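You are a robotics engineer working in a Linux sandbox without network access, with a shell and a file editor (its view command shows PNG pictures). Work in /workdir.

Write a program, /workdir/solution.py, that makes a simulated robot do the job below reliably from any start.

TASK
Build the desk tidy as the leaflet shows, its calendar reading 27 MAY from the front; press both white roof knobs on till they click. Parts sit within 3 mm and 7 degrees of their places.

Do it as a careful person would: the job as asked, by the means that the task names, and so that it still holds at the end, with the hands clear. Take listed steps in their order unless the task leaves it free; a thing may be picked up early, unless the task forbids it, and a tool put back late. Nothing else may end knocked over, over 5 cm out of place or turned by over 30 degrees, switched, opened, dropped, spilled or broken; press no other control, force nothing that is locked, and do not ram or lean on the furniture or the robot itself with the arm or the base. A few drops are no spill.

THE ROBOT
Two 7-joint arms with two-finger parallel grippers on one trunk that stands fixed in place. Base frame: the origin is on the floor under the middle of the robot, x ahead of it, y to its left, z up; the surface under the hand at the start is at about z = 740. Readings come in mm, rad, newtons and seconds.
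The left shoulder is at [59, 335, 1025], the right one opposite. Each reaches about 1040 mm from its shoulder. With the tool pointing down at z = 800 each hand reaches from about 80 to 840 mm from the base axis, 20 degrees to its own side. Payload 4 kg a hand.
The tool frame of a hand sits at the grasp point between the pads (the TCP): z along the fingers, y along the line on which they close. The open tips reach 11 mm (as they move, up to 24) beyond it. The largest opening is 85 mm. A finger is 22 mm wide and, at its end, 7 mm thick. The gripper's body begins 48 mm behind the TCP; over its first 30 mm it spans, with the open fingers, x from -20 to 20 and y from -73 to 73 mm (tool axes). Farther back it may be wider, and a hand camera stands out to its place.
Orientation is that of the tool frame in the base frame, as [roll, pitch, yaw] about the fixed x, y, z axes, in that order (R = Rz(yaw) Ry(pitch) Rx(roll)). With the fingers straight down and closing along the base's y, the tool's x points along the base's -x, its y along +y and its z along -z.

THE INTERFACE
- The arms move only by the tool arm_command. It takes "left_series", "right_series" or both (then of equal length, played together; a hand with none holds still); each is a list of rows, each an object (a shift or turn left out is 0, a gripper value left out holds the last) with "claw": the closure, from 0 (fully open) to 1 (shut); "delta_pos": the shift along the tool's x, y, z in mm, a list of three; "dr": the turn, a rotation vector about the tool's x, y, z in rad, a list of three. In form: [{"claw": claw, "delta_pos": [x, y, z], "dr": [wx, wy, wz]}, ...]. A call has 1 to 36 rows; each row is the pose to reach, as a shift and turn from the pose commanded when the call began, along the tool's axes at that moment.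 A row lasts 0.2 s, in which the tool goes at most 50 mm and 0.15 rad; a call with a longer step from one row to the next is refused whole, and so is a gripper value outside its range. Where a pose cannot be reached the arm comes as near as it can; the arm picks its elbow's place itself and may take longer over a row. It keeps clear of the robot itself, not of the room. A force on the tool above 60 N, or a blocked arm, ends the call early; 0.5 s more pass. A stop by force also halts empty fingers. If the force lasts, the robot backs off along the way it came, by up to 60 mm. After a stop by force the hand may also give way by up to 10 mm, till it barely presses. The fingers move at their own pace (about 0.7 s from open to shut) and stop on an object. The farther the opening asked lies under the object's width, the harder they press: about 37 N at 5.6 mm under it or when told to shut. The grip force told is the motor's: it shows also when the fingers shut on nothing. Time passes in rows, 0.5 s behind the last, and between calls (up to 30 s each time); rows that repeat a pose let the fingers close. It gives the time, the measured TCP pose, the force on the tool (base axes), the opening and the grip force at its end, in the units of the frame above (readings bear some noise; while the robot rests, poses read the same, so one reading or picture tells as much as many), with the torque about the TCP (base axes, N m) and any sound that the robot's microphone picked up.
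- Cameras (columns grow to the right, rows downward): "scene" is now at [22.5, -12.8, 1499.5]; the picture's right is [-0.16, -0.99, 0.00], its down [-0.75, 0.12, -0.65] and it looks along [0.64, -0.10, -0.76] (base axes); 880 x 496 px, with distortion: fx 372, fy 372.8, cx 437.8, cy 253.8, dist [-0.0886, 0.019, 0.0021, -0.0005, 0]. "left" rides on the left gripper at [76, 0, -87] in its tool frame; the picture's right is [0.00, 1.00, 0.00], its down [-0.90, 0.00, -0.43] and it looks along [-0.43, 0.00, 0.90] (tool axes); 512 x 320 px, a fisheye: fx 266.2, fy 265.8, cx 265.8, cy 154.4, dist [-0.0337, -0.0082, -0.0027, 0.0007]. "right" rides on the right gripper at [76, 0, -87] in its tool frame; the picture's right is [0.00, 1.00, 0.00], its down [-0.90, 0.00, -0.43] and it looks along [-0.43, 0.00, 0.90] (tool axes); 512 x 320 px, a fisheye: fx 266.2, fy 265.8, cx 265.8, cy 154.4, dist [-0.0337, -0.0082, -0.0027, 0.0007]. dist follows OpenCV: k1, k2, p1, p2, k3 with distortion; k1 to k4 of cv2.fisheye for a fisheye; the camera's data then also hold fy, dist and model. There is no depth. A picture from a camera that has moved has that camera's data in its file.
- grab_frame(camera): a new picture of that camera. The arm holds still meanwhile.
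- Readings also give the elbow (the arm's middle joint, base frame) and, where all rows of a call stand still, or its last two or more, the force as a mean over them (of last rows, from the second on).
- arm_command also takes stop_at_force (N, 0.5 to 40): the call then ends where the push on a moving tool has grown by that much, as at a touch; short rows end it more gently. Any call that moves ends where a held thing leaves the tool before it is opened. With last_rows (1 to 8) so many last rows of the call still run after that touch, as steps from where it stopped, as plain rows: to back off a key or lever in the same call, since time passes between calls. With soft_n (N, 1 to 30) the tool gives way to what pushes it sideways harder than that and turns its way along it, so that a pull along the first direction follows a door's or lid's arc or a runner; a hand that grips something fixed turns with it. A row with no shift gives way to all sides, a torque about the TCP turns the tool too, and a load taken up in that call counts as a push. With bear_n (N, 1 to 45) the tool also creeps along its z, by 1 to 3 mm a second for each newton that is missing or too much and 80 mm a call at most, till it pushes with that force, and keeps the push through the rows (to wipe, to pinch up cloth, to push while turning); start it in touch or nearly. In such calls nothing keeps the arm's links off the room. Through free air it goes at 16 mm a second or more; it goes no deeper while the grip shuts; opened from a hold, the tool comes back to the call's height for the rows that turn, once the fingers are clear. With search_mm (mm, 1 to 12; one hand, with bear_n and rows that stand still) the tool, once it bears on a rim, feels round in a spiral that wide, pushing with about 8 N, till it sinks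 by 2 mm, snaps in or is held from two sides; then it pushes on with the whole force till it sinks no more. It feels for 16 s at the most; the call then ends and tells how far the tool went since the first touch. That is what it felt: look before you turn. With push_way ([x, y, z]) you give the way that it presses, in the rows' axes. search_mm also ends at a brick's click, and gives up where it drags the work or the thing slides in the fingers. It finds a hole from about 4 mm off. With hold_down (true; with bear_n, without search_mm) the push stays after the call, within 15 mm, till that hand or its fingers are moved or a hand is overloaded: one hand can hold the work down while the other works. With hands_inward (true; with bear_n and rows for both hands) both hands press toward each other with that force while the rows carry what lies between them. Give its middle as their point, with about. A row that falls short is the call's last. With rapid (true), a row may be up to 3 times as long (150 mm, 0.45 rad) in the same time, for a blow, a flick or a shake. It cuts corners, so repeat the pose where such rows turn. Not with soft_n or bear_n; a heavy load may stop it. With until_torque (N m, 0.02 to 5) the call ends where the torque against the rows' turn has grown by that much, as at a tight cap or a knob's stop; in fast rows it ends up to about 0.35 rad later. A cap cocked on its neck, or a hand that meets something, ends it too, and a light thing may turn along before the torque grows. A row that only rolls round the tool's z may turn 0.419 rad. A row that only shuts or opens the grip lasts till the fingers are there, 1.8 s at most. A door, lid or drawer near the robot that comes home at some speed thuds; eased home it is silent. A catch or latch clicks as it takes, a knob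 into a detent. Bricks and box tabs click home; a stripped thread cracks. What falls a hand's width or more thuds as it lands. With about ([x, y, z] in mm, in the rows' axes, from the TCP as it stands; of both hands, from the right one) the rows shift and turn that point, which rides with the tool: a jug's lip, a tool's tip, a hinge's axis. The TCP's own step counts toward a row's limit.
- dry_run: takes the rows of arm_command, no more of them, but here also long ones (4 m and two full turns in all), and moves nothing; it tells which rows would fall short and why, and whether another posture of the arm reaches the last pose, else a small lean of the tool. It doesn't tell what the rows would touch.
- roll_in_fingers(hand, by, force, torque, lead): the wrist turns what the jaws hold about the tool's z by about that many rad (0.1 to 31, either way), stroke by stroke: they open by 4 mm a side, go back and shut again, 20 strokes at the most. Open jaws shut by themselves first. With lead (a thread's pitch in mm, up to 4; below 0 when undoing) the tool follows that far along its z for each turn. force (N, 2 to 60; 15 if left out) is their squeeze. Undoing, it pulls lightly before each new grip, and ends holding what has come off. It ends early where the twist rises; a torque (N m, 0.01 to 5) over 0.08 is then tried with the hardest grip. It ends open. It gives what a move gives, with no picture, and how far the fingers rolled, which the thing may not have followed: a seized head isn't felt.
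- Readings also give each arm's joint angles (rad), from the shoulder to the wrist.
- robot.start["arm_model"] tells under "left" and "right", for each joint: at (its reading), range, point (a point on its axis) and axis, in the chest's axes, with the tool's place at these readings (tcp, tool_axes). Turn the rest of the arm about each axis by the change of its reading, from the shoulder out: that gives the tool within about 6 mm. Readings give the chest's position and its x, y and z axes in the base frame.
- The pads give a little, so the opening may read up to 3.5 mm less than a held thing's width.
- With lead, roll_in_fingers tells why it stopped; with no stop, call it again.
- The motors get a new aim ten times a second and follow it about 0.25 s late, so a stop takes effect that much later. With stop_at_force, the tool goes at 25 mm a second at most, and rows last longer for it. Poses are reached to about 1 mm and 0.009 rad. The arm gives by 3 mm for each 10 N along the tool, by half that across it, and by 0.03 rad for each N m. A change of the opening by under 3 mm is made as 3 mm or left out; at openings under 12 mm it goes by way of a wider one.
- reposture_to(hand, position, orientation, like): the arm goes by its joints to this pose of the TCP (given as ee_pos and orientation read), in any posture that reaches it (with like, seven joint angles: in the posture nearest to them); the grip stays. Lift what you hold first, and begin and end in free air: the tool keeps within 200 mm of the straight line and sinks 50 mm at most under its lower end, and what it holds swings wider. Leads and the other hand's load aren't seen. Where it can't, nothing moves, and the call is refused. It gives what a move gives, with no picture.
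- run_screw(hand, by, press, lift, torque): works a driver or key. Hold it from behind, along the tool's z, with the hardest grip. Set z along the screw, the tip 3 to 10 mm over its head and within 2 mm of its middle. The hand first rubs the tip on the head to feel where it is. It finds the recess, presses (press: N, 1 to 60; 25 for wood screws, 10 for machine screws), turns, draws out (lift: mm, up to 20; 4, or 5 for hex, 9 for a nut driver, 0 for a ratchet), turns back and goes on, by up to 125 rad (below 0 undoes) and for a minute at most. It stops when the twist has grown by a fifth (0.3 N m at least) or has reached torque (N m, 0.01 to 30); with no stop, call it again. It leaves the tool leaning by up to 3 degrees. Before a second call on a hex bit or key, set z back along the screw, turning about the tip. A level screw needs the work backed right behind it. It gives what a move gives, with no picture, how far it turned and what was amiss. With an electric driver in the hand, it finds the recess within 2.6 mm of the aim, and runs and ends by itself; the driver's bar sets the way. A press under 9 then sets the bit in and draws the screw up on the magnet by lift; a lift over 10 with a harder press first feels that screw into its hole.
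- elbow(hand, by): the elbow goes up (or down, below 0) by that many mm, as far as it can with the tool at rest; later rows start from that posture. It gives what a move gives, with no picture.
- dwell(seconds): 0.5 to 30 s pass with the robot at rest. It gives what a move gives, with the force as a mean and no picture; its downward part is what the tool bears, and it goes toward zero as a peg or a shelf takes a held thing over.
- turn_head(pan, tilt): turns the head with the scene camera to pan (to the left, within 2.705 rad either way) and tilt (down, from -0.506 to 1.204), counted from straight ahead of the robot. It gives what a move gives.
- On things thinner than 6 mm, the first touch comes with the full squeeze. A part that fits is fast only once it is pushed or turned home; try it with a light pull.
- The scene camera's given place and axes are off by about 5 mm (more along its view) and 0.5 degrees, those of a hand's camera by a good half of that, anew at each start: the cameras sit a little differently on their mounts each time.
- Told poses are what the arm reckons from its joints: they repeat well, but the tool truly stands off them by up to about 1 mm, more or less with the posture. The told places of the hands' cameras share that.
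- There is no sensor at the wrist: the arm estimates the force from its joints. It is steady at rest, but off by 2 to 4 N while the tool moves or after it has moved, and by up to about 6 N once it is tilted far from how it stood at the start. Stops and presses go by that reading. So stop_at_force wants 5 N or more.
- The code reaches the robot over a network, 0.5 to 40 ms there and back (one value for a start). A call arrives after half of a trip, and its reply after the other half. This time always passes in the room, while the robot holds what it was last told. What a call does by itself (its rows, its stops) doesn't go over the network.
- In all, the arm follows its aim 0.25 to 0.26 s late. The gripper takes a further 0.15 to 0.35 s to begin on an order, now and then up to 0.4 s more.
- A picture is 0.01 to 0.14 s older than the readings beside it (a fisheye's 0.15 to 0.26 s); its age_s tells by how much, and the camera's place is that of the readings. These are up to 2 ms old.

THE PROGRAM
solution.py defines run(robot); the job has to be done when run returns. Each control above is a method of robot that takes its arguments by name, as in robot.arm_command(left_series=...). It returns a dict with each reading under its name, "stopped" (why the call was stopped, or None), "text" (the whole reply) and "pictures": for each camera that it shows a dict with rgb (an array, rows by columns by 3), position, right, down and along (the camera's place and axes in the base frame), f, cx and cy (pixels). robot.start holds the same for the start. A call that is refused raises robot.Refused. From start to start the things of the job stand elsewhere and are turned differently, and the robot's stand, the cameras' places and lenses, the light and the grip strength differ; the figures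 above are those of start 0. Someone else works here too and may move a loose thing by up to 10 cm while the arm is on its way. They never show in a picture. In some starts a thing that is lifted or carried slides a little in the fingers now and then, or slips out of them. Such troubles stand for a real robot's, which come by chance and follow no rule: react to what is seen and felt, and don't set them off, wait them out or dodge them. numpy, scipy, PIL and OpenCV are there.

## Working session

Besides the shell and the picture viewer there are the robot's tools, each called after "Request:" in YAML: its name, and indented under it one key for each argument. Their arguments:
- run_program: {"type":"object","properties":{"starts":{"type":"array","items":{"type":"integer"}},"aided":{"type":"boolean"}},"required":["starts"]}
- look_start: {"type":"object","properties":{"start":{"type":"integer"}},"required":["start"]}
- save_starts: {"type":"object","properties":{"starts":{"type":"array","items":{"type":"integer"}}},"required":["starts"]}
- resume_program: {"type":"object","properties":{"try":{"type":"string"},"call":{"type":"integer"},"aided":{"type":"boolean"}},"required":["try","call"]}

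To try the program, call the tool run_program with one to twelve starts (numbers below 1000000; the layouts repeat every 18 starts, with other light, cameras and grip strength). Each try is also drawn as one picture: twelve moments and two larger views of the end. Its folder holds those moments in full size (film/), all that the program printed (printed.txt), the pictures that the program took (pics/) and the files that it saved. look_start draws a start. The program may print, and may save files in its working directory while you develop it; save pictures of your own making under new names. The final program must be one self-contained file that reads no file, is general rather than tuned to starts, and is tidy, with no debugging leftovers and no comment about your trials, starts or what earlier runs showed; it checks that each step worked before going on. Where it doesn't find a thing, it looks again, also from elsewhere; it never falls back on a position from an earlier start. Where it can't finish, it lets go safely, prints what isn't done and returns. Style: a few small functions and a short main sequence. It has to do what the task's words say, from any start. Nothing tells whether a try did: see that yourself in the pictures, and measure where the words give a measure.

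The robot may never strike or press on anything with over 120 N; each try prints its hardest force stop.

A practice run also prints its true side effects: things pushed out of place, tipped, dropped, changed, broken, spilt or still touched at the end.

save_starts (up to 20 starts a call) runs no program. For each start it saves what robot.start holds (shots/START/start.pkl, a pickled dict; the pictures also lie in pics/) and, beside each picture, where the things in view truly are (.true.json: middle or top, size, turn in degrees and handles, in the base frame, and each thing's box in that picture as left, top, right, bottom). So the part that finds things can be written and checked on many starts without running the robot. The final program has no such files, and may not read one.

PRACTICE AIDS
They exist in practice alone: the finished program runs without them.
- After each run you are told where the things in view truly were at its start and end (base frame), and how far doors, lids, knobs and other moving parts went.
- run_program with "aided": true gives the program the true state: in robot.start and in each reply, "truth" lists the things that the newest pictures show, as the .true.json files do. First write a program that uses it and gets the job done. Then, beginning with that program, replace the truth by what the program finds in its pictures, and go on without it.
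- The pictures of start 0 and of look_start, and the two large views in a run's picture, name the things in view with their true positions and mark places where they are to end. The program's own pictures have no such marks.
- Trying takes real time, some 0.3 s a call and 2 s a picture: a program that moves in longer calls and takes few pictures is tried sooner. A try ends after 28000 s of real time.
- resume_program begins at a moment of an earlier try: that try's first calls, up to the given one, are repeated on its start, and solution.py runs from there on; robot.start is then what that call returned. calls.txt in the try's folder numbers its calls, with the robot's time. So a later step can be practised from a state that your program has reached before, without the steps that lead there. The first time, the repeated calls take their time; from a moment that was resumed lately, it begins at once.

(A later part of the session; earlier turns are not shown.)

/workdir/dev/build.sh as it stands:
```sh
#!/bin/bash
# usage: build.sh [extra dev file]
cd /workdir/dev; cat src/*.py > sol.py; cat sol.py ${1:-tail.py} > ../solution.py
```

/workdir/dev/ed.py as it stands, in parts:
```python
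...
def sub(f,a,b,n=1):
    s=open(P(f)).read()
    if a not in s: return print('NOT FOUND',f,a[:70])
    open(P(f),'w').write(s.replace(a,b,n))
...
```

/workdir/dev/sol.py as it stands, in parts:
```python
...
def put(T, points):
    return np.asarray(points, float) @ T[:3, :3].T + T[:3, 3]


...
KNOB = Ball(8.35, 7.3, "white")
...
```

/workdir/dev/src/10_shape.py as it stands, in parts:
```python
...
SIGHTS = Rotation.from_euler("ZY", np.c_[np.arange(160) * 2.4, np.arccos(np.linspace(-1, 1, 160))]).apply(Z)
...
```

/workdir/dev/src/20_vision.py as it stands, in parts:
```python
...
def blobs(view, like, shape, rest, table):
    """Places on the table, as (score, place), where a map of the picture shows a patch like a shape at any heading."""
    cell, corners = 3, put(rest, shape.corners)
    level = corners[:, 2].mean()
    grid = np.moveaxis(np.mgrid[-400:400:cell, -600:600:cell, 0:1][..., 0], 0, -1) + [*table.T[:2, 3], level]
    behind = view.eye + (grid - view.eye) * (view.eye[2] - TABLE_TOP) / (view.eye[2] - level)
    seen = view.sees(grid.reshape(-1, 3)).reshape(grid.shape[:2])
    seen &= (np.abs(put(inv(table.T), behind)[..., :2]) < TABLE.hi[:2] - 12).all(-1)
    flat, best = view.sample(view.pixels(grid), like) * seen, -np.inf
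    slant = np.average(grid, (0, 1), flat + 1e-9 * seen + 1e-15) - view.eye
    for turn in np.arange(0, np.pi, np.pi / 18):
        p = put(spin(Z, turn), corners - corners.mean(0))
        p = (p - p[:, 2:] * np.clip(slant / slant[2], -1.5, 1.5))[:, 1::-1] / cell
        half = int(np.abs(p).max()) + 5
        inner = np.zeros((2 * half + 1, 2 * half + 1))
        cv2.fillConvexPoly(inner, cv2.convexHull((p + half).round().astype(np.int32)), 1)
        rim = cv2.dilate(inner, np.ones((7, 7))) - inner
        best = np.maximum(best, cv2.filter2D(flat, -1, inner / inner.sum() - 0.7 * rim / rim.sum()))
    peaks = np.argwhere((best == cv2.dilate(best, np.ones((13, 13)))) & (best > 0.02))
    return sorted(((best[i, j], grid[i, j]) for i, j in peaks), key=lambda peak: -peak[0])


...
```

```bash
cd /workdir/dev; cat src/60_plan.py
```

```text
# ---------------------------------------------------------------- planning

# The part is taken at one pose and left at another: in its place (final), with the other hand (then), or on the table.
Step = namedtuple("Step", "arm grip opening take leave final then")


def let_go_width(span):
    return min(max(span + 7, 12), OPEN)


def free_spots(desk, part):
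    """A roomy spot on the table in front of each arm."""
    spots = np.mgrid[300:760:12, -500:500:12, TABLE_TOP:TABLE_TOP + 1].reshape(3, -1).T
    spare = np.minimum(desk.free_space(part)(spots) - np.linalg.norm(part.shape.size) / 2, 55)
    return [spots[np.argmax(6 * spare - np.linalg.norm(spots[:, :2] - [480, y], axis=1))] for y in (-230, 230)]


def leeways(part):
    """Poses that the closing fingers may bring a part into, each with its angle to them and a fee.

    At the edge of the reach a loose part may be turned a little, and the back wall leant in its stand.
    """
    if part.racked or part.shape is ROOF:
        leans = (0, 3, -3, 6, -6) if part.shape is BACK_WALL else (0,)
        return [(part.T @ spin(X, a * DEG), a, a * a / 5) for a in leans]
    return [(turned(part.T, a * DEG, part.shape.middle), a, abs(a) / 3) for a in (0, 15, -15, 30, -30)]


class Planner:
    """Ways to bring a part to its place.

    Its poses are where it lies, where it goes, and where it can be laid down; each option is an arm with a grip.
    The costs of taking and leaving it at each pose with each option are tabled, and struck out as they prove unfit.
    """

    def __init__(self, desk, part):
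        self.desk, self.part, self.checked = desk, part, {}
        starts, slack, fees = zip(*leeways(part))
        goals, self.spots = [desk.goal(part) @ S for S in part.same], free_spots(desk, part)
        stages = [pose(at, Z * a * DEG) @ rest for at in self.spots for a in range(0, 360, 45) for rest in part.shape.rests]
        self.poses, self.options = np.array([*starts, *goals, *stages]), list(itertools.product(desk.arms, part.grips))
        kinds = np.repeat([0, 1, 2], [len(starts), len(goals), len(stages)])
        self.is_start, self.is_goal, self.slack = kinds == 0, kinds == 1, np.r_[slack, np.zeros(len(kinds) - len(slack))]

        tools = self.poses[:, None] @ np.array([grip.T for grip in part.grips])
        slant = np.arccos(np.clip(-tools[..., 2, 2], -1, 1))
        upright = slant < 1.15
        costs = np.full((len(kinds), 2, len(part.grips)), np.inf)
        for i, arm in enumerate(desk.arms):
            T, start = tools[upright], self.is_start[np.nonzero(upright)[0]]
            costs[:, i][upright] = (arm.strain(T) + arm.strain(raised(T, max(desk.lift(part), 70))) + 2 * slant[upright] ** 2
                                    + start * (0.3 * arm.detour(T) + 2 * (arm.aim is arm.rest)))
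        costs = costs.reshape(len(kinds), -1) + [grip.cost for _, grip in self.options]
        costs[self.is_start] += np.c_[list(fees)] + [2 * part.tried[option] + part.tried[arm] / 2
                                                     for option, (arm, _) in enumerate(self.options)]
        lowest = np.stack([(self.poses[:, 2, :3] @ put(grip.T, gripper(round(grip.width)).box_corners).T).min(1)
                           for grip in part.grips] * 2, 1) + self.poses[:, 2, 3:] - TABLE_TOP
        self.drop = np.maximum(1.5 - lowest, 0) * ~self.is_goal[:, None]
        is_hold = np.tile(np.arange(len(part.grips)) < len(part.holds), 2)
        self.take = np.where(~self.is_goal[:, None] & (self.drop < 1.2), costs, np.inf)
        self.leave = np.where(np.where(self.is_goal[:, None], is_hold, ~self.is_start[:, None] & (self.drop < 8)),
                              costs + self.drop / 2, np.inf)

    def opening(self, node, grip):
        angle = abs(self.slack[node]) * DEG
        return min(grip.width / np.cos(angle) + 22 * np.tan(angle) + 16, OPEN)

    def fits(self, grip, T, width):
        """Whether the hand, with the grip's pose T on the part, comes in along its fingers without touching the part."""
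        hands = [Body(gripper(round(w)), T @ pose(-Z * back)) for w, back in ((grip.width + 1, 0), (width, 0), (width, 20))]
        return Body(self.part.shape, np.eye(4)).clearance(hands, 2) > -0.3

    def can_turn(self, node, grip):
        """Whether the closing fingers would swing the part round, and neither jam on it nor pass over it."""
        corners, reach = self.part.shape.corners, tip_reach(self.opening(node, grip) - 16)
        tips = put(self.poses[node] @ grip.T, [[-11, 0, reach], [11, 0, reach]])
        deep = tips[:, 2].max() < put(self.poses[node], corners)[:, 2].max() - 3.5
        skew = grip.width * np.tan(abs(self.slack[node]) * DEG)
        return (deep or grip.width < 15) and skew < 0.4 * np.ptp(corners @ grip.T[:3, 0])

    def can_take(self, node, option):
        arm, grip = self.options[option]
        T, width = self.poses[node] @ grip.T, self.opening(node, grip)
        hands = [Body(gripper(round(width)), raised(T, rise)) for rise in (0, 12, 25, 50)]
        lying = Body(self.part.shape, self.part.T if self.is_start[node] else self.poses[node])
        return ((not self.slack[node] or self.can_turn(node, grip)) and self.fits(grip, grip.T, width)
                and lying.clearance(hands, 2) > 0.2 and self.desk.room(hands, self.part, enough=2) > 0.2
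                and not self.desk.crowds(arm, T))

    def can_leave(self, node, option):
        (arm, grip), goal = self.options[option], self.desk.goal(self.part)
        T = raised(self.poses[node] @ grip.T, self.drop[node, option])
        way = [goal @ W @ inv(goal) @ T for W in self.part.way] if self.is_goal[node] else [T]
        hands = [Body(gripper(round(grip.width)), T) for T in way] + [Body(gripper(round(let_go_width(grip.width))), way[-1])]
        return (arm.strain(np.array([*way, raised(way[-1], 120 * self.is_goal[node])])).max() < np.inf
                and self.desk.room(hands, self.part, enough=2) > 0.2 and not self.desk.crowds(arm, T))

    def holds_up(self, table, node, option):
        """Checks an entry of take or leave, and strikes it out if it is unfit."""
        key = table is self.take, node, option
        if key not in self.checked:
            self.checked[key] = (self.can_take if table is self.take else self.can_leave)(node, option)
            table[node, option] += 0 if self.checked[key] else np.inf
        return self.checked[key]

    def step(self, a, option, b):
        arm, grip = self.options[option]
        self.part.tried.update([option, arm])
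        NOTE("plan", self.part.name, arm.name, "slack", self.slack[a], "w", grip.width, "final", self.is_goal[b],
             "tilts", np.degrees(np.arccos(-np.array([(self.poses[n] @ grip.T)[2, 2] for n in (a, b)]).clip(-1, 1))).round())
        return Step(arm, grip, self.opening(a, grip), self.poses[a], raised(self.poses[b], self.drop[b, option]),
                    self.is_goal[b], None)

    def by_table(self, picks, unfinished=np.inf):
        """The first step of the best way with so many picks at most; at a cost, the way may end on the table."""
        for _ in range(3000):
            values = [np.where(self.is_goal, 0, unfinished)]
            for _ in range(picks):
                onward = (self.leave + values[-1][:, None]).min(0)
                best = (self.take + onward).min(1) + 12
                values.append(np.minimum(best, values[0]))
            node, steps = np.argmin(best[self.is_start]), []
            if best[node] == np.inf:
                return None
            for value in values[-2::-1]:
                option = np.argmin(self.take[node] + (self.leave + value[:, None]).min(0))
                steps.append((node, option, np.argmin(self.leave[:, option] + value)))
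                node = steps[-1][2]
                if value[node] == values[0][node]:
                    break
            if all([self.holds_up(self.take, a, option) & self.holds_up(self.leave, b, option) for a, option, b in steps]):
                return self.step(*steps[0])

    def can_pass(self, first, second):
        """Whether one hand can take the part from the other without their touching."""
        giving, taking = ([Body(gripper(round(min(grip.width + more, OPEN))), grip.T @ pose(-Z * back))
                           for more, back in ((0, 0), (16, 0), (16, 25))] for grip in (first, second))
        return (all(hand.clearance(taking[:2], 6) >= 6 for hand in giving) and giving[0].clearance(taking[2:], 6) >= 6
                and self.fits(second, second.T, min(second.width + 16, OPEN)))

    def by_hand(self):
        """The best way to take the part with one hand and pass it to the other, which sets it in."""
        turns = Rotation.from_euler("ZYZ", list(itertools.product(range(0, 360, 30), range(0, 181, 45), range(0, 360, 45))), True)
        airs = np.array([pose(at + 170 * Z, R) @ pose(-self.part.shape.middle) for at in self.spots for R in turns.as_matrix()])
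        takes, leaves = self.take[self.is_start], np.where(self.is_goal[:, None], self.leave, np.inf)
        firsts, seconds = (np.flatnonzero(table.min(0) < np.inf) for table in (takes, leaves))
        strains = {o: arm.strain(airs @ grip.T) + arm.strain(airs @ grip.T @ pose(-Z * BACK_OFF)) + 3 * (airs @ grip.T)[:, 2, 2]
                   for o, (arm, grip) in enumerate(self.options) if o in firsts or o in seconds}
        pairs = sorted((takes[:, o].min() + leaves[:, p].min() + (strains[o] + strains[p]).min(), o, p)
                       for o, p in itertools.product(firsts, seconds) if self.options[o][0] is not self.options[p][0]
                       and self.options[o][1].T[:3, 2] @ self.options[p][1].T[:3, 2] < 0.4)
        for cost, o, p in pairs:
            (giver, first), (taker, second) = self.options[o], self.options[p]
            a, b = takes[:, o].argmin(), leaves[:, p].argmin()
            if cost < np.inf and self.holds_up(self.take, a, o) and self.holds_up(self.leave, b, p) and self.can_pass(first, second):
                for i in np.argsort(strains[o] + strains[p])[:12]:
                    limbs = [arm.limbs(np.nan_to_num(arm.posture(airs[i] @ grip.T))) for arm, grip in (self.options[o], self.options[p])]
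                    if (strains[o][i] + strains[p][i] < np.inf and self.desk.room([limbs[0][2], limbs[1][2]], self.part) > 20
                            and all(link.clearance(limbs[1 - k], 30) >= 30 for k in (0, 1) for link in limbs[k][:2])):
                        NOTE("handover", cost, airs[i][:3, 3], (airs[i] @ first.T)[:3, 2], (airs[i] @ second.T)[:3, 2])
                        then = self.step(b, p, b)._replace(take=airs[i])
                        return self.step(a, o, a)._replace(leave=airs[i], then=then)


def plan(desk, part):
    """The first step of the handiest way to bring a part to its place, if there is one."""
    ways = Planner(desk, part)
    return ways.by_table(2) or ways.by_hand() or ways.by_table(4, 100)


def drag_route(desk):
    """Poses that slide and turn the tidy, round the loose parts, till it faces the robot within easy reach."""
    cell, turn = 12, 10 * DEG
    here = np.r_[desk.base.T[:2, 3], heading(desk.base.T)]
    grid = here + np.moveaxis(np.mgrid[-26:27, -26:27, 0:36], 0, -1) * [cell, cell, turn]
    rim = np.array([x + 1j * y for x in np.linspace(-130, 130, 27) for y in np.linspace(-46, 46, 10)
                    if abs(x) == 130 or abs(y) == 46])
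    rim = rim * np.exp(1j * grid[..., 2:]) + (grid @ [1, 1j, 0])[..., None]
    gaps = desk.free_space(*desk.tidy())(np.stack([rim.real, rim.imag], -1)).min(-1)
    toll = 0.2 + 300 * np.exp(-gaps / 5)
    off = np.hypot(grid[..., 0] - 480, grid[..., 1] - 10) / cell
    askew = np.abs(np.angle(np.exp(1j * (grid[..., 2] + np.pi / 2)))) / turn
    value = ending = 0.5 * off ** 2 + 6 * askew ** 2 + 6 * toll
    moves = np.moveaxis(np.mgrid[-1:2, -1:2, -1:2], 0, -1)
    lengths = np.linalg.norm(moves * [1, 1, 1.5], axis=-1)
    for _ in range(120):
        value = np.minimum(value, toll + ndimage.grey_erosion(value, structure=-lengths, mode="wrap"))
        value[[0, -1]], value[:, [0, -1]] = 1e9, 1e9
    path, moves, lengths = [np.array([26, 26, 0])], moves.reshape(-1, 3), np.where(lengths, lengths, np.inf).ravel()
    while value[tuple(path[-1] % value.shape)] < ending[tuple(path[-1] % value.shape)] and len(path) < 120:
        path.append(path[-1] + moves[np.argmin(value[tuple(((path[-1] + moves) % value.shape).T)] + lengths)])
    NOTE("drag", len(path), "gaps", [int(gaps[tuple(p % value.shape)]) for p in path[::3]], grid[tuple(path[-1] % value.shape)] / [1, 1, DEG])
    path = ndimage.uniform_filter1d(np.array([path[0], *path, path[-1]], float) - path[0], 3, 0, mode="nearest")
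    return [pose([x, y, desk.base.T[2, 3]], Z * a) for x, y, a in here + path * [cell, cell, turn]]
```

```bash
cd /workdir/dev; cat src/70_job.py
```

```text
# ---------------------------------------------------------------- handling

def hand_room(desk, T, gap):
    """How far the hand has to rise from T to be free of everything, open or shut."""
    return max(desk.headroom(gripper(width), T, gap=gap) for width in (0, 40, OPEN))


def take_hold(arm, start, T, opening, width):
    """Comes in from start to round a part and shuts the fingers; tells whether they hold something that wide."""
    arm.move(start, start, width=opening)
    if arm.move(T, step=5, stop_at_force=10):
        arm.grip(0)
        NOTE("grip", width, arm.width)
        if max(width - 4, 1) < arm.width < width + 2:
            return True
    NOTE("missed", arm.stop, arm.T[2, 3] - T[2, 3])
    arm.grip(opening)
    arm.move(start)
    return False


def attach(arm, part, grip, T):
    """Notes that a part is in the hand, which was sent to T for this grip; the pads have squared it up."""
    miss = twist(inv(arm.T) @ T) * [1, 0, 1, 0, 1, 0]
    part.parent, part.local = arm, pose(miss[:3], miss[3:]) @ inv(grip.T)
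    arm.held, arm.span = part, grip.width


def swing_round(desk, part):
    """Turns the roof on its rails between the open fingers, so that a hand that leans far out can grip it."""
    options, level = [], pose([*part.middle[:2], part.middle[2] - 3], Z * heading(part.T))
    for arm, way, grip in itertools.product(desk.arms, (DEG, -DEG), grips(1.7 * Z, Y, OPEN, (25, 35, 45))):
        tools = np.array([turned(level, a * way) @ grip.T for a in range(32, 81, 8)])
        cost = arm.strain(tools).max() + arm.strain(raised(tools[[0, -1]], 45)).sum() + arm.detour(tools[0]) + 5 * grip.cost
        smooth = np.abs(np.diff(arm.posture(tools), axis=0)).max() < 0.5
        if cost < np.inf and smooth and desk.room([Body(gripper(OPEN), T) for T in tools], part) > 2:
            options.append((cost, arm, way, tools))
    if options:
        cost, arm, way, tools = min(options, key=lambda o: o[0])
        NOTE("swing", arm.name, cost, way / DEG, np.degrees(np.arccos(-tools[0][2, 2])))
        desk.travel(arm, raised(tools[0], 45), OPEN)
        if arm.move(tools[0], step=5, stop_at_force=10) and arm.move(*tools, step=5, stop_at_force=12):
            part.T = turned(part.T, 38 * way)
        NOTE("swung", arm.stop, arm.force)
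        arm.move(raised(arm.aim, 45))


def pick_up(desk, part, views):
    """Looks once more at a part that was found in the views, grips it and lifts it; gives the planned step."""
    step = plan(desk, part)
    if not step:
        if part.shape is ROOF:
            swing_round(desk, part)
        raise Mishap("there is no way to grip it as it lies")
    arm, T, before = step.arm, step.take @ step.grip.T, part.T
    desk.travel(arm, arm.lifted(T, T[2, 3] + hand_room(desk, T, 15)), OPEN)
    seen = settle(desk, [desk.look(arm), *views], part, [part.T])
    if misfit(part.T, before) > 12 or not (seen or part.racked):
        raise Mishap("it is not as it was")
    T, rise = part.T @ inv(before) @ T, desk.lift(part)
    if not take_hold(arm, arm.lifted(T, max(arm.aim[2, 3], T[2, 3])), T, step.opening, step.grip.width):
        raise Mishap("the fingers missed it")
    attach(arm, part, step.grip, T)
    arm.move(raised(T, 12), step=6) and arm.move(raised(T, rise), step=20)
    return step


def measure_held(desk, arm, views):
    """Fits the held part's pose in the fingers, which leave it free only along their pads."""
    part, pads = arm.held, aimed(15 * Z, Y, Z)
    views = [view.seen_from(view.hands[desk.arms.index(arm)].T @ pads) for view in views]
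    T = inv(pads) @ part.local
    if part.shape is KNOB:
        slid, leeway = [pose(Y * by) @ T for by in (3, -3)], [0.15, 2, 0.3, 0, 0, 0]
    else:
        starts = [spin(Z, a * DEG) @ T for a in range(-24, 25, 4)]
        slid, leeway = [search(views[0], [Body(part.shape)], starts, 14)[0][1]], [2, 2, 0.3, 0.004, 0.004, 0.04]
    tries = [(T, STILL, 0.1), (T, leeway, 0.05), *((U, leeway, 0) for U in slid)]
    results = [refine(views, part.shape, U, np.eye(4), free) for U, free, _ in tries]
    best = results[np.argmax([result.edges + trust for result, (_, _, trust) in zip(results, tries)])]
    NOTE("held", np.round([r.edges for r in results], 2), best.hue, twist(best.T @ inv(T)) / [1, 1, 1, DEG, DEG, DEG])
    part.local = pads @ best.T


def post_watcher(desk, arm, lowest):
    """Brings the other hand to where it sees the held part from the side, out of the way down to a tool pose."""
    part, watcher = Body(arm.held.shape, arm.held.T), desk.other(arm)
    hands = [Body(gripper(OPEN), T) for T in between(raised(arm.T, 100), lowest, 5)]
    for T in itertools.islice(desk.viewpoints(watcher, part, min(170 + part.shape.size.max() / 1.5, 235), keep_off=hands), 4):
        try:
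            return desk.travel(watcher, T, OPEN)
        except Mishap as why:
            NOTE("watcher", why)
    desk.park(watcher)


def side_views(desk, arm):
    """The other hand's view of the tidy, if it is watching, brought into line with what this hand has measured."""
    watcher, tidy = desk.other(arm), desk.tidy()
    if watcher.aim is watcher.rest:
        return []
    view = desk.look(watcher)
    view.camera = copy.copy(watcher.camera)
    fit([view], tidy, {view.camera: [1.5] * 3 + [0.004] * 3}, desk.things(*tidy))
    return [view]


def hand_over(desk, part, step):
    """Passes the held part to the other hand; gives that hand's step."""
    giver, (taker, grip, opening) = step.arm, step.then[:3]
    desk.travel(giver, step.leave @ inv(part.local))
    post_watcher(desk, giver, giver.aim)
    views = [desk.look(taker), desk.look(giver)]
    measure_held(desk, giver, views)
    desk.travel(taker, part.T @ grip.T @ pose(-Z * BACK_OFF), OPEN)
    measure_held(desk, giver, [desk.look(taker), desk.look(giver)])
    T = part.T @ grip.T
    if not take_hold(taker, T @ pose(-Z * BACK_OFF), T, opening, grip.width):
        raise Mishap("the other hand missed it")
    giver.release()
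    attach(taker, part, grip, T)
    giver.grip(min(step.grip.width + 16, OPEN))
    giver.move(giver.aim @ pose(-Z * BACK_OFF), step=15)
    return step.then


def let_go(desk, arm, width):
    """Opens the fingers and takes the hand up and away."""
    arm.move(arm.T)
    arm.release()
    arm.grip(min(width, OPEN))
    arm.move(raised(arm.aim, hand_room(desk, arm.aim, 12)), step=15)


def lay_down(desk, arm, place):
    """Lays the held part on the table."""
    part = arm.held
    desk.travel(arm, raised(place @ inv(part.local), desk.headroom(part.shape, place) + 20))
    measure_held(desk, arm, [desk.look(arm)])
    T = place @ inv(part.local)
    arm.move(raised(T, 10), step=5, stop_at_force=10) and arm.feel(raised(T, -0.5), force=7)
    let_go(desk, arm, arm.span + 16)
    part.T = raised(place, TABLE_TOP - put(place, part.shape.frame)[:, 2].min())


def put_away(desk, arm):
    """Lays a held part that cannot be set in on a free spot, as flat as the grip allows."""
    part, options = arm.held, []
    arm.move(raised(arm.aim, desk.headroom(part.shape, part.T)), step=5, stop_at_force=20)
    middle = part.local @ pose(part.shape.middle)
    for at, *angles in itertools.product(free_spots(desk, part), range(0, 360, 45), range(125, 181, 11), range(0, 360, 45)):
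        T = pose(turn=Rotation.from_euler("ZYZ", angles, True).as_matrix())
        T = pose(at - (T @ middle)[:3, 3]) @ T
        rise = TABLE_TOP + 1 - min(put(body.T, body.shape.box_corners)[:, 2].min() for body in arm.bodies(T))
        options.append((rise / 3 + arm.strain(raised(T, rise)) + arm.strain(raised(T, rise + 80)), raised(T, rise)))
    lay_down(desk, arm, min(options, key=lambda o: o[0])[1] @ part.local)


FEELERS = [(0, 0)] * 2 + [(r * np.cos(a), r * np.sin(a)) for r, n in ((0.8, 4), (1.4, 6)) for a in np.arange(n) * 2 * np.pi / n]


def lower(desk, arm, part, aside):
    """Leads the held part down its way, shifted a little to the side, till it is there or touches."""
    goal, end = desk.goal(part) @ pose([*aside, 0]), part.way[-1]
    height = (inv(goal) @ part.T)[2, 3] + 2.5
    way = [W for W in part.way if W[2, 3] < height] or [end]
    over = pose([*way[0][:2, 3], height], way[0][:3, :3])
    arm.move(raised(arm.aim, 2.5), goal @ over @ inv(part.local), step=5)
    arm.feel(*(goal @ W @ inv(part.local) for W in [*way, raised(end, 0 if end[2, 3] else -2)]))
    NOTE("lower", tuple(aside), height_over(desk, part), arm.force, arm.stop)


def height_over(desk, part):
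    """How far a part is above the end of its way."""
    return (inv(desk.goal(part)) @ part.T)[2, 3] - part.way[-1][2, 3]


def is_down(desk, part):
    return height_over(desk, part) < (4.5 if part.shape is KNOB else 3.2)


def measure_both(desk, arm, views):
    """Measures the tidy and the held part, with a new picture from each hand."""
    views.append(desk.look(arm))
    measure_tidy(desk, views[-3:])
    measure_held(desk, arm, side_views(desk, arm) + views[-1:])


def line_up(desk, arm, part):
    """Brings the held part to just over its place; gives the views taken on the way."""
    def over(height):
        return raised(desk.goal(part) @ part.way[0] @ inv(part.local), height)

    mouth = desk.headroom(part.shape, desk.goal(part) @ part.way[0], gap=3.5)
    desk.travel(arm, over(mouth + 32))
    views = desk.stereo(arm)
    check_tidy(desk, views)
    arm.move(over(mouth + 32), over(mouth + 14), step=15)
    if part.shape is not KNOB:
        post_watcher(desk, arm, over(0))
    for _ in range(3):
        measure_both(desk, arm, views)
        if misfit(arm.T, over(mouth + 14)) < 4:
            break
        arm.move(over(mouth + 14), step=5)
    return views


def set_in(desk, arm, part):
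    """Sets the held part in its place. Where it meets a rim, it is measured again and tried a little to the side."""
    views = line_up(desk, arm, part)
    for aside in FEELERS:
        lower(desk, arm, part, aside)
        if not is_down(desk, part):
            measure_both(desk, arm, views)
        if is_down(desk, part):
            break
    else:
        arm.move(raised(arm.aim, desk.headroom(part.shape, part.T)), step=5, stop_at_force=20)
        raise Mishap("it does not go in")
    if part.shape is KNOB:
        arm.press(34)
        NOTE("pressed", (inv(desk.goal(part)) @ part.T)[:3, 3], arm.force, arm.stop)
    let_go(desk, arm, let_go_width(arm.span))
    part.T = desk.goal(part) @ pose(part.way[-1][:3, 3] * [1, 1, 0])


def poke_from(desk, frame, at):
    """Brings a hand, shut and upright, over a point in a frame; gives the arm and the pose with the tips there."""
    options = [(arm, frame @ aimed(at + Z * tip_reach(0), -Z, way * Y)) for arm in desk.arms for way in (1, -1)]
    costs = [arm.strain(T) + arm.strain(raised(T, 90)) + arm.detour(T) + 3 * (arm.aim is arm.rest) for arm, T in options]
    if min(costs) == np.inf:
        raise Mishap("it is out of reach")
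    arm, T = options[np.argmin(costs)]
    desk.travel(arm, raised(T, hand_room(desk, T, 10)), 0)
    return arm, T


def push_home(desk, part):
    """Pushes a part to the back with the shut fingers."""
    goal = desk.goal(part)
    short = min(put(inv(goal) @ part.T, part.shape.corners)[:, 1].min() - part.shape.lo[1], 0) - 6
    tips = [0, part.shape.lo[1] - (14.5 if part.shape is DRAWER else 6.7) + short, part.shape.lo[2] + part.push]
    arm, start = poke_from(desk, goal, tips)
    above, end = arm.aim, pose((0.6 - short) * goal[:3, 1]) @ start
    arm.move(start, step=5, stop_at_force=10) and arm.feel(end, force=8)
    NOTE("push", (inv(end) @ arm.T)[:3, 3], arm.stop)
    part.T = pose(goal[:3, 1] * min((arm.T - end)[:3, 3] @ goal[:3, 1] + 1, 0)) @ goal
    arm.move(pose(-5 * goal[:3, 1]) @ arm.aim, above, step=15)


def press_home(desk, part, clicks):
    """Presses a knob with the shut fingers, unless it has clicked already; tells whether it is home."""
    if desk.clicks == clicks:
        arm, T = poke_from(desk, desk.goal(part), KNOB.radius * Z)
        above = arm.aim
        arm.move(raised(T, 5), step=5, stop_at_force=10)
        arm.press(40)
        NOTE("poked", (inv(T) @ arm.T)[:3, 3], arm.force, arm.stop)
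        arm.move(above, step=15)
    if desk.clicks == clicks:
        return examine(desk, part)
    part.T = desk.base.T @ part.place
    return sits_well(desk, part)


RAILS = 6


def strokes(desk, part, hole):
    """Ways to roll a knob onto its foot between the finger tips' inner edges, each (cost, arm, start, end)."""
    height = np.sqrt(KNOB.radius ** 2 - RAILS ** 2 / 4)
    centre = np.r_[part.middle[:2], desk.floor(part.middle) + KNOB.radius]
    for arm, heading, flip in itertools.product(desk.arms, range(0, 360, 10), (1, -1)):
        ahead, aside = spin(Z, heading * DEG)[:3, :2].T
        angle = np.pi - np.arctan2(hole @ ahead, hole[2]) - 0.2
        start = aimed(centre + Z * (height + tip_reach(RAILS) - 3) - ahead * min(height * angle / 2, 10), -Z, flip * aside)
        end = pose(ahead * (KNOB.radius + height) * angle) @ start
        cost = arm.strain(np.array([start, end, raised(start, 60)])).sum() + arm.detour(start) / 3 + 3 * angle
        if abs(hole @ aside) < 0.15 and cost < np.inf:
            rolled = [Body(KNOB, pose(centre + ahead * way + Z)) for way in (15, 30)]
            hands = [Body(gripper(RAILS), T) for T in between(start, end, 4) + [start]]
            if (desk.room(hands, part) > 3 and desk.room(rolled, part, desk.mat) > 4.5
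                    and desk.floor(rolled[-1].middle) == desk.floor(centre)):
                yield cost, arm, start, end


def on_its_foot(desk, part, views):
    """Tells whether a knob stands with its hole down. If not, it is rolled over, or taken up for want of room."""
    hole = hole_in([*views, *views_of(desk, part.middle, 150, 3 * bool(part.tried))], part.middle)
    if hole[2] < -0.8:
        return True
    stroke = min(strokes(desk, part, hole), key=lambda stroke: stroke[0], default=None)
    if stroke and part.middle[2] < desk.floor(part.middle) + 12:
        _, arm, start, end = stroke
        desk.travel(arm, raised(start, hand_room(desk, start, 10)), RAILS)
        arm.move(start, step=3, stop_at_force=15) and arm.move(end, end, step=3, stop_at_force=15)
        NOTE("rolled", arm.force, arm.stop, arm.width)
        part.T = pose(0.53 * (end - start)[:3, 3]) @ part.T
        arm.move(raised(arm.aim, hand_room(desk, arm.aim, 10)), step=5)
    else:
        pick_up(desk, part, views)
    return False


def offset(desk, part):
    """How a part is shifted and turned from its place."""
    place = desk.base.T @ part.place
    part.T = min((part.T @ S for S in part.same), key=lambda T: apart(T, place)[1])
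    return twist(inv(place) @ part.T) * ([1, 1, 1.5, 0, 0, 0] if part.shape is KNOB else 1)


def sits_well(desk, part):
    """Whether a part, as last measured, is in its place; if so it counts as set from now on."""
    off = offset(desk, part)
    if np.linalg.norm(off[:3]) > 2.6 or np.linalg.norm(off[3:]) > 5 * DEG:
        return False
    off *= [1, 1, 0, 0, 0, 1] if part.on or part.shape.size[:2].min() > 12 else 0
    part.parent, part.seat = desk.base, part.place @ pose(off[:3], off[3:])
    part.local = part.seat
    return True


def stands_out(desk, part):
    """Whether a part only wants pushing home: a knob down its peg, another part to the back."""
    x, y, z, *turn = offset(desk, part)
    if part.shape is KNOB:
        return np.hypot(x, y) < 4 and abs(z) < 8
    return part.push and -45 < y < -1.5 and np.all(np.abs([x, z, *turn]) < [4, 2.5, 0.08, 0.08, 0.3])


def examine(desk, part):
    """Measures the tidy, and in it a part that was just let go; tells whether that was seen sitting well."""
    arm = min(desk.arms, key=lambda arm: np.linalg.norm((arm.T[:3, 3] - part.middle)[:2]))
    above = arm.lifted(arm.aim, arm.aim[2, 3] + hand_room(desk, arm.aim, 25))
    arm.move(above, above, width=OPEN)
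    views = desk.stereo(arm) if desk.other(arm).aim is desk.other(arm).rest else [desk.look(arm)]
    before = desk.base.T
    measure_tidy(desk, views)
    views += side_views(desk, arm)
    part.T = desk.base.T @ inv(before) @ part.T
    leeway = [1.5, 1.5, 1.5, *[1e-4 if part.shape is KNOB else 0.02] * 3]
    edges = share(fit(views, [part], {part: leeway}, desk.things(part)))
    if part.prints:
        read_prints(desk, views, part)
    NOTE("SITS", part.name, edges, offset(desk, part) / [1, 1, 1, DEG, DEG, DEG])
    return edges > 0.45 and sits_well(desk, part)


def deliver(desk, part, step):
    """Does with the held part what the step says; tells whether it has been set in."""
    if step.then:
        step = hand_over(desk, part, step)
    if not step.final:
        return lay_down(desk, step.arm, step.leave)
    part.local = part.local @ inv(step.leave) @ desk.goal(part)
    for last in (False, False, True):
        try:
            set_in(desk, step.arm, part)
            return True
        except Mishap as why:
            if last or not step.arm.held:
                raise
            print(f"{part.name}: {why}; trying again")


def attempt(desk, part):
    """Has one go at a part from wherever it is; tells whether it then sits in its place."""
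    for arm in desk.arms:
        if arm.held:
            put_away(desk, arm)
    views, clicks = find(desk, part), desk.clicks
    if part.shape is not KNOB and sits_well(desk, part):
        return True
    if part.shape is KNOB and not on_its_foot(desk, part, views):
        return False
    if not stands_out(desk, part) and not deliver(desk, part, pick_up(desk, part, views)):
        return False
    if part.shape is KNOB:
        return press_home(desk, part, clicks)
    if part.push and (stands_out(desk, part) or part.way[-1][1, 3] < -2):
        push_home(desk, part)
    return examine(desk, part)


def persist(desk, name, action, goes):
    """Repeats an action till it tells of success."""
    for _ in range(goes):
        try:
            if action():
                return True
        except Mishap as why:
            NOTE("MISHAP", why)
            print(f"{name}: {why}")
    return False


def install(desk, part):
    if not persist(desk, part.name, lambda: attempt(desk, part), 12):
        raise Trouble(f"the {part.name} would not go in its place")


def bring_round(desk):
    """Slides the tidy by its back wall toward where it faces the robot; tells whether that is all there is to do."""
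    wall, route, options = desk.parts["back wall"], np.array(drag_route(desk)), []
    for arm, grip in itertools.product(desk.arms, wall.holds) if len(route) > 5 else ():
        tools = route @ wall.place @ grip.T
        smooth = np.abs(np.diff(arm.posture(tools), axis=0)).max(1) < 0.7
        tools = tools[:np.argmin(np.r_[smooth, False]) + 1]
        cost = arm.strain(tools).mean() + arm.strain(raised(tools[[0, -1]], 50)).sum() + grip.cost
        if cost < np.inf and desk.room([Body(gripper(22), T) for T in tools[::3]], *desk.tidy()) > 3:
            options.append((cost + 3 * (arm.aim is arm.rest) - 2 * len(tools), arm, grip, tools))
    if not options:
        return True
    cost, arm, grip, tools = min(options, key=lambda o: o[0])
    NOTE("dragging", arm.name, len(tools), len(route), cost)
    desk.travel(arm, raised(tools[0], 40))
    if take_hold(arm, arm.aim, tools[0], 26, grip.width):
        arm.move(*tools, step=10)
        desk.base.T = route[np.argmin([misfit(T, arm.T) for T in tools])]
        arm.grip(26)
        arm.move(raised(arm.aim, 40))
    above = raised(arm.aim, hand_room(desk, arm.aim, 25))
    arm.move(above, above, width=OPEN)
    check_tidy(desk, desk.stereo(arm))


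def build(desk):
    for part in desk.parts.values():
        if not part.placed:
            install(desk, part)
            if part.shape is BACK_WALL:
                persist(desk, "base", lambda: bring_round(desk), 5)


def withdraw(desk):
    """Lays down whatever is still held, and takes both hands out of the way."""
    for arm in sorted(desk.arms, key=lambda arm: arm.held is not None):
        try:
            if arm.held:
                put_away(desk, arm)
            desk.park(arm)
        except (Trouble, desk.robot.Refused) as why:
            print("Not withdrawn:", why)


def run(robot):
    desk = Desk(robot)
    try:
        survey(desk)
        rough = desk.base.middle
        for arm in desk.arms:
            calibrate(desk, arm)
        correct_survey(desk, (desk.base.middle - rough) * [1, 1, 0])
        build(desk)
    except (Trouble, robot.Refused) as why:
        print("Stopped:", why)
        print("Not done:", ", ".join(part.name for part in desk.parts.values() if not part.placed))
    withdraw(desk)
```

```bash
cd /workdir/dev; cat t24.py; echo ------; cat kd.py; echo ------; cat pv.py; echo -----; cat t23.py; echo ----; cat sv.py; echo ----; cat tail.py
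```

```text
from kd import *
log=[]; sol.NOTE=lambda *w: log.append(w)
rng=np.random.default_rng(0)
for k in list(KN)[int(sys.argv[1])::2]:
    d=desk(k)
    for n,xy in zip(('left knob','right knob'),KN[k]): d.parts[n].local=pose(np.r_[xy,d.floor(np.r_[xy,0])+7.3])
    for n,xy in zip(('left knob','right knob'),KN[k]):
        p=d.parts[n]; T0=p.T; fs=aimed_at(d,k,T0[:3,3])[:10]
        for i in range(0,len(fs)-1,2):
            vs=[view(d,*f[1:]) for f in fs[i:i+2]]; p.T=T0
            ok=recognise(d,vs,p); r=log[-1]
            like=vs[0].unexplained('white',d.things(p)); pk=blobs(vs[0],like,KNOB,raised(KNOB.rests[0],743),d.table)[:3]
            bl=[(round(float(s),2),int(np.linalg.norm((q-T0[:3,3])[:2]))) for s,q in pk]
            p.T=pose([*rng.choice([-45,45],2),0])@T0; bad=recognise(d,vs,p); w=log[-1]; p.T=T0
            print(k,fs[i][0],ok,np.array(r[2:5]),r[5],bl,'| off:',bad,np.array(w[2:5]),flush=True)
------
# knob view sets: groups of consecutive pictures aimed at a knob on the table
from pv import *
from hv import crop,sheet
KN={40:[(511,-403),(804,-110)],47:[(597,-190),(518,-130)],41:[(706,-428),(540,-396)],54:[(930,-337),(534,-434)],43:[(533,-367),(789,-360)],56:[(703,-539),(869,-403)],44:[(814,-73),(874,-316)],64:[(671,-385),(423,-124)],45:[(445,-268),(333,-175)],66:[(1045,-433),(939,-386)]}
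def desk(k): return restored(20,k,pickle.load(open(f'/tmp/kd/20_{k}.pkl','rb')))
def aimed_at(d,k,at,after=800,tol=16):
    out=[]; F=files(20,k); keep=False
    for i,cam,f in F:
        if i<after or cam=='scene': continue
        j=json.load(open(f[:-4]+'.json')); e=at-np.array(j['position']); al=np.array(j['along']); off=np.linalg.norm(e-al*(e@al))
        if np.linalg.norm(e)<330 and (off<tol or keep and off<62): out.append((i,cam,f)); keep=off<tol
        else: keep=False
    return out
if __name__=='__main__':
    ims=[]
    for k in KN:
        d=desk(k)
        for xy in KN[k]:
            at=np.r_[xy,d.floor(np.r_[xy,0])+7.3]; fs=aimed_at(d,k,at); print(k,xy,[f[0] for f in fs][:20])
            for i,cam,f in fs[:8 if k in(54,66,64) else 2]:
                v=view(d,cam,f); im=crop(sol,v,[],at,32,2,True); cv2.putText(im,f'{k} {i}',(2,12),0,.4,(255,255,0),1); ims.append(im)
    sheet(ims,12)
------
# desks and views rebuilt from a run's saved pictures
import sys,glob,json,os,pickle,types,cv2,numpy as np,copy
import sol
from sol import *
np.set_printoptions(precision=2,suppress=True,linewidth=200)
def files(r,k): return sorted((int(os.path.basename(f).split('_')[0]),os.path.basename(f)[:-4].split('_')[1],f) for f in glob.glob(f'/workdir/runs/{r:03d}_start{k}/pics/*.png'))
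def picture(f): return dict(json.load(open(f[:-4]+'.json')),rgb=cv2.imread(f)[...,::-1].copy())
def start_of(r,k):
    f=f'/workdir/shots/{k}/start.pkl'
    return pickle.load(open(f,'rb')) if os.path.exists(f) else pickle.load(open(f'/workdir/runs/{r:03d}_start{k}/rec.pkl','rb'))[0]
def view(d,cam,f):
    p=picture(f); T=picture_pose(p)
    if cam=='scene': return View(p,T,d.head,[a.bodies(a.rest)[0] for a in d.arms])
    a=d.arms[HANDS.index(cam)]; return View(p,T,a.camera,[Body(gripper(85,1),T@inv(a.mount))])
def desk_of(r,k):
    d=Desk(types.SimpleNamespace(start=start_of(r,k))); F=[f for f in files(r,k) if f[0]]
    v=view(d,*F[0][1:]); d.head_turn=v.told[:3,:3]; assert find_furniture(d,v); find_loose(d,v); rough=d.base.middle
    for a in d.arms: assert find_tidy(d,[view(d,*f[1:]) for f in F if f[1]==a.name][:5],a.camera)
    correct_survey(d,(d.base.middle-rough)*[1,1,0]); return d
NAMES6="table leaflet mat rack stand base".split()
def state(d): return dict(bodies={n:getattr(d,n).local for n in NAMES6},parts={n:(None if p.local is None else p.T,p.seat,p.home,None) for n,p in d.parts.items()},cams=[(c.local,c.grey,c.bright) for c in [d.head,*(a.camera for a in d.arms)]])
def restored(r,k,s):
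    d=Desk(types.SimpleNamespace(start=start_of(r,k)))
    for n,T in s['bodies'].items(): getattr(d,n).local=T
    for n,(T,seat,home,_) in s['parts'].items():
        p=d.parts[n]; p.seat,p.home,p.parent=seat,home,None if seat is None else d.base
        if T is not None: p.T=T
    for c,x in zip([d.head,*(a.camera for a in d.arms)],s['cams']): c.local,c.grey,c.bright=x
    return d
END={40:(577,12,-91),41:(482,-1,-90),43:(396,58,-98),44:(460,15,-98),45:(553,13,-90),47:(425,17,-88),54:(486,13,-96),56:(629,-30,-89),64:(382,14,-98),66:(477,4,-90)}
if __name__=='__main__':
    os.makedirs('/tmp/kd',exist_ok=True)
    for k in map(int,sys.argv[1:]):
        d=desk_of(20,k); x,y,a=END[k]; d.base.T=pose([x,y,753],Z*a*DEG)
        for p in list(d.parts.values())[:17]: p.parent,p.seat,p.local=d.base,p.place,p.place
        print(k,[None if d.parts[n].local is None else d.parts[n].T[:3,3].round() for n in('left knob','right knob')],[(a.camera.grey.round(2),round(a.camera.bright,2)) for a in d.arms],flush=True)
        pickle.dump(state(d),open(f'/tmp/kd/20_{k}.pkl','wb'))
-----
from sv import *
from hv import crop,sheet
import glob,os,pv
out=[]
def allcases():
    yield from cases(sorted(int(os.path.basename(p)) for p in glob.glob('/workdir/shots/*')))
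    for k in (40,41,43,44,45,47,52,54,56,64,66,67):
        yield f'20/{k}',R(k).start,pv.picture(f'/workdir/runs/020_start{k}/pics/006_scene.png'),json.load(open(f'/workdir/shots/{k}/pics/000_scene.true.json'))['things'],True
if __name__=='__main__':
  for name,s,p,T,parked in allcases():
    d,v=view_of(s,p,parked); t=tr(T,'desk tidy base')
    if not t: continue
    b=Body(BASE,tpose(t[0],BASE)); pts,_=v.face_points(b,[b])
    if len(pts)<300: continue
    out.append((v.sample(v.pixels(pts)[None],v.likeness('wood')).mean(),name,len(pts),crop(sol,v,[],b.middle,66,2,True)))
  out.sort(key=lambda o:o[0]); print([(round(float(o[0]),2),o[1],o[2]) for o in out[:24]],len(out))
  sheet([o[3] for o in out[:18]],6)
----
# survey test set: (name, start dict, picture, truth, parked?)
from t10 import *
import json, rp
def cases(which):
    for k in which:
        if isinstance(k,tuple):
            s,rec=rp.load(*k); rep=[c[2] for c in rec[:8] if c[0]=='grab_frame'][0]
            yield '%d/%d'%k,s,rp.dec(rep)['pictures']['scene'],rep['truth'],True
        else:
            s=R(k).start
            yield str(k),s,s['pictures']['scene'],json.load(open(f'/workdir/shots/{k}/pics/000_scene.true.json'))['things'],False
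def view_of(s,p,parked):
    r=type('r',(),{'start':s}); d=Desk(r)
    hands=[a.bodies(a.rest)[0] for a in d.arms] if parked else [b for a in d.arms for b in a.limbs(a.q)[1:]]
    return d,View(p,picture_pose(p),d.head,hands)
ALL=[(15,k) for k in range(18,28)]+list(range(100,140))
def tr(T,n): return sorted([t for t in T if t['name']==n],key=lambda t:-t['centre'][1])
if __name__=='__main__':
  ks=ALL[int(sys.argv[2])::int(sys.argv[3])]
  for name,s,p,T,parked in cases(ks):
    d,v=view_of(s,p,parked)
    if sys.argv[1]=='col':
        b=Body(BASE,tpose(tr(T,'desk tidy base')[0],BASE)); pts,_=v.face_points(b,[b]); uv=v.pixels(pts)[None]
        c=v.sample(uv)[0]; o=np.argsort(c.sum(1))
        print(name,np.percentile(v.rgb,99.8,axis=(0,1)).round(),'base',c[o[len(o)//2]].round(),c[o[-len(o)//10]].round(),'grey',d.head.grey.round(2),'like %.2f'%v.sample(uv,v.likeness('wood')).mean())
        continue
    ok=find_furniture(d,v); out=[]
    if ok: find_loose(d,v)
    e=np.linalg.norm((d.parts['left end wall'].middle-tr(T,'end wall')[0]['centre'])[:2]) if d.rack.local is not None else 999
    if e>14: out.append('RACK %.0f'%e)
    for n,m in NAMES.items():
        b=d.base if m=='base' else d.parts[m]; t=tr(T,n)
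        if t:
            vis=v.sees(put(pose(t[0]['centre']),np.r_[AXES,-AXES]*15)).mean()
            e=999 if b.local is None else np.linalg.norm(b.middle[:2]-t[0]['centre'][:2])
            if e>16: out.append('%s %.0f%s'%(m.upper() if m in('base','back wall') else m,e,'' if vis>.9 else '(hid)'))
    print(name,ok,*out,sep=' | ',flush=True)
----


import pickle, time, traceback
np.set_printoptions(precision=2, suppress=True, linewidth=220)
_L = {}


def _fmt(w):
    return "%.2f" % w if isinstance(w, (float, np.floating)) else "(%s)" % ",".join(map(_fmt, w)) if isinstance(w, tuple) else str(w)


def NOTE(*words):
    print("%d@%.0f" % (len(_L["rec"]), _L.get("t", 0)), *map(_fmt, words), file=_L["f"], flush=True)


class _Rec:
    def __init__(self, robot):
        self.r, self.start, self.Refused = robot, robot.start, robot.Refused

    def __getattr__(self, name):
        def call(**kw):
            try:
                out = getattr(self.r, name)(**kw)
            except self.Refused as e:
                _L["rec"].append((name, kw, str(e)))
                NOTE("REFUSED", name, e)
                raise
            _L["t"] = out.get("time_s", _L.get("t", 0))
            if _L["t"] > CAP:
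                raise TimeoutError("dev cap")
            keep = dict(out)
            keep["pictures"] = {k: dict(p, rgb=cv2.imencode(".png", p["rgb"])[1].tobytes()) for k, p in out.get("pictures", {}).items()}
            _L["rec"].append((name, kw, keep))
            extra = [k for k in out if "sound" in k or "heard" in k]
            if extra:
                NOTE("SOUND", [out[k] for k in extra])
            if out.get("stopped") and "stop_at_force" not in kw:
                NOTE("STOPPED", name, out["stopped"])
            return out
        return call


_run, _install = run, install


def install(desk, part):
    NOTE("=====", part.name)
    _L["states"][part.name] = len(_L["rec"]), _state(desk)
    _install(desk, part)
    if part.name == STOP_AFTER:
        raise Trouble("dev stop")


CAP = 2600
STOP_AFTER = None
RESUME = None
_NAMES = "table leaflet mat rack stand base".split()


def _state(desk):
    return copy.deepcopy(dict(
        bodies={n: getattr(desk, n).local for n in _NAMES},
        parts={n: (None if p.local is None else p.T, p.seat, p.home, None) for n, p in desk.parts.items()},
        cams=[(c.local, c.grey, c.bright) for c in [desk.head, *(a.camera for a in desk.arms)]],
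        arms=[(None if a.aim is a.rest else a.aim, a.mount) for a in desk.arms]))


def _restore(robot, state, start):
    now, robot.start = robot.dwell(seconds=0.5), start
    desk = Desk(robot)
    for n, T in state["bodies"].items():
        getattr(desk, n).local = T
    for n, (T, placed, home, origin) in state["parts"].items():
        p = desk.parts[n]
        placed = p.place if placed is True else None if placed is False else placed
        p.seat, p.home, p.parent = placed, home, None if placed is None else desk.base
        if T is not None:
            p.T = T
    for c, s in zip([desk.head, *(a.camera for a in desk.arms)], state["cams"]):
        c.local, c.grey, c.bright = s
    for a, (aim, mount) in zip(desk.arms, state["arms"]):
        a.read(now)
        a.aim, a.mount = a.rest if aim is None else aim, mount
    return desk


def experiment(desk):
    build(desk)


def run(robot):
    _L.update(f=open("log.txt", "w"), rec=[], states={})
    t0 = time.time()
    try:
        if RESUME:
            try:
                experiment(_restore(_Rec(robot), *RESUME))
            except Trouble as why:
                NOTE("TROUBLE", why)
        else:
            _run(_Rec(robot))
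    except Exception:
        NOTE("CRASH", traceback.format_exc())
        print(traceback.format_exc()[-300:])
    finally:
        NOTE("END real", time.time() - t0)
        pickle.dump((robot.start, _L["rec"]), open("rec.pkl", "wb"))
        pickle.dump((_L["states"], RESUME), open("states.pkl", "wb"))
```

```bash
cd /workdir/dev; cat ed.py; python3 - <<'E'
from ed import *
sub('20_vision.py','''    cell, corners = 3, put(rest, shape.corners)
''','''    cell, corners = 3, put(rest, KNOB.radius * SIGHTS if shape is KNOB else shape.corners)
''')
sub('20_vision.py','''inner / inner.sum() - 0.7 * rim / rim.sum()))''','''inner / inner.sum() - (1.4 if shape is KNOB else 0.7) * rim / rim.sum()))''')
E
./build.sh; (python3 t24.py 0 > /tmp/o0 & python3 t24.py 1 > /tmp/o1; wait); cat /tmp/o0 /tmp/o1 | cut -c1-170
```

```text
def P(f): return f if f[0]=='/' else '/workdir/dev/'+('src/' if f[0].isdigit() else '')+f
def sub(f,a,b,n=1):
    s=open(P(f)).read()
    if a not in s: return print('NOT FOUND',f,a[:70])
    open(P(f),'w').write(s.replace(a,b,n))
def between(f,a,b,new):
    s=open(P(f)).read()
    if a not in s or (b and b not in s[s.index(a):]): return print('NOT FOUND',f,a[:70])
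    i=s.index(a); j=s.index(b,i) if b else len(s); open(P(f),'w').write(s[:i]+new+s[j:])
40 913 True [0.9  0.8  0.74] [ 515.22 -399.53  747.32] [(0.47, 8), (0.43, 377), (0.3, 71)] | off: False [0.05 0.03 0.04]
40 945 True [0.86 0.8  0.74] [ 803.8  -108.04  747.29] [(0.63, 94), (0.63, 2), (0.46, 266)] | off: False [0.28 0.15 0.64]
41 925 True [0.68 0.65 0.66] [ 700.97 -420.44  753.3 ] [(0.74, 9), (0.51, 148), (0.49, 103)] | off: False [0.   0.   0.37]
41 956 True [0.8  0.78 0.71] [ 538.57 -390.28  753.31] [(0.72, 82), (0.58, 24), (0.56, 9)] | off: False [0.12 0.12 0.  ]
43 871 True [0.95 0.93 0.68] [ 532.26 -360.2   755.89] [(0.76, 9), (0.43, 85), (0.36, 78)] | off: False [0.16 0.15 0.17]
43 902 True [0.91 0.9  0.71] [ 781.55 -357.57  747.31] [(0.76, 7), (0.65, 100), (0.46, 130)] | off: False [0.11 0.1  0.02]
44 864 True [0.66 0.6  0.65] [804.44 -74.8  747.3 ] [(0.68, 10), (0.52, 118), (0.36, 77)] | off: False [0.09 0.05 0.  ]
44 897 True [0.55 0.47 0.66] [ 862.51 -316.87  747.3 ] [(0.72, 10), (0.32, 106), (0.11, 48)] | off: False [0.03 0.   0.04]
45 913 True [0.75 0.57 0.73] [ 444.9  -265.94  747.3 ] [(0.69, 99), (0.68, 2), (0.48, 71)] | off: False [0.06 0.   0.53]
45 947 True [0.78 0.55 0.75] [ 332.83 -172.34  747.3 ] [(0.55, 5), (0.14, 62), (0.08, 146)] | off: False [0. 0. 0.]
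47 978 True [0.71 0.6  0.64] [ 595.54 -187.93  753.3 ] [(0.54, 24), (0.48, 139), (0.46, 4)] | off: False [0.23 0.2  0.01]
47 1017 True [0.84 0.72 0.73] [ 517.18 -129.05  747.31] [(0.67, 111), (0.53, 3), (0.48, 152)] | off: False [0.29 0.28 0.14]
54 965 True [0.93 0.85 0.42] [ 928.6  -331.43  747.31] [(0.6, 6), (0.16, 163)] | off: False [0.16 0.   0.  ]
54 971 True [0.59 0.4  0.4 ] [ 928.37 -331.64  747.3 ] [(0.68, 6), (0.1, 163), (0.03, 30)] | off: False [0.14 0.   0.  ]
54 983 True [1.  1.  0.4] [ 928.58 -331.56  747.3 ] [(0.53, 3), (0.22, 166), (0.21, 148)] | off: False [0.16 0.   0.  ]
54 1270 True [0.76 0.62 0.39] [ 928.3  -331.44  747.29] [(0.58, 6), (0.09, 159), (0.04, 34)] | off: False [0.12 0.   0.  ]
54 1276 True [0.9  0.8  0.44] [ 928.69 -331.53  747.35] [(0.39, 3), (0.39, 5), (0.39, 8)] | off: False [0.06 0.03 0.  ]
56 847 True [0.85 0.82 0.8 ] [ 703.95 -536.37  747.3 ] [(0.68, 5), (0.28, 133), (0.05, 69)] | off: False [0.26 0.25 0.  ]
56 879 True [0.76 0.55 0.61] [ 869.28 -402.55  747.3 ] [(0.74, 1), (0.43, 81), (0.43, 66)] | off: False [0.09 0.   0.01]
64 877 True [0.89 0.8  0.7 ] [ 665.98 -381.04  756.18] [(0.54, 12), (0.42, 50), (0.35, 153)] | off: False [0.25 0.2  0.01]
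64 883 False [0.5  0.   0.38] [ 667.53 -380.46  759.94] [(0.62, 69), (0.6, 18), (0.58, 59)] | off: False [0.   0.   0.02]
64 961 False [0.   0.   0.15] [ 683.  -409.   753.3] [(0.62, 45), (0.47, 107), (0.42, 73)] | off: False [0.19 0.05 0.29]
64 1304 True [0.75 0.7  0.87] [ 419.65 -124.07  747.31] [(0.46, 193), (0.46, 194), (0.41, 214)] | off: False [0.25 0.   0.58]
64 1314 True [0.66 0.38 0.72] [ 421.05 -124.78  747.29] [(0.59, 2), (0.52, 134), (0.38, 90)] | off: False [0.   0.   0.01]
66 894 True [0.86 0.75 0.84] [1041.57 -431.13  747.29] [(0.49, 5), (0.48, 482), (0.34, 248)] | off: False [0. 0. 0.]
66 900 True [0.86 0.75 0.84] [1041.77 -431.07  747.29] [(0.51, 5), (0.51, 498), (0.36, 245)] | off: False [0. 0. 0.]
66 906 True [0.91 0.82 0.84] [1041.81 -431.16  747.29] [(0.5, 5), (0.47, 489), (0.36, 245)] | off: False [0. 0. 0.]
66 912 True [1.   1.   0.86] [1041.7  -430.41  747.31] [(0.81, 6), (0.26, 117)] | off: False [0. 0. 0.]
66 918 True [0.89 0.82 0.85] [1041.83 -431.28  747.3 ] [(0.51, 5), (0.5, 489), (0.35, 245)] | off: False [0.04 0.03 0.01]
```

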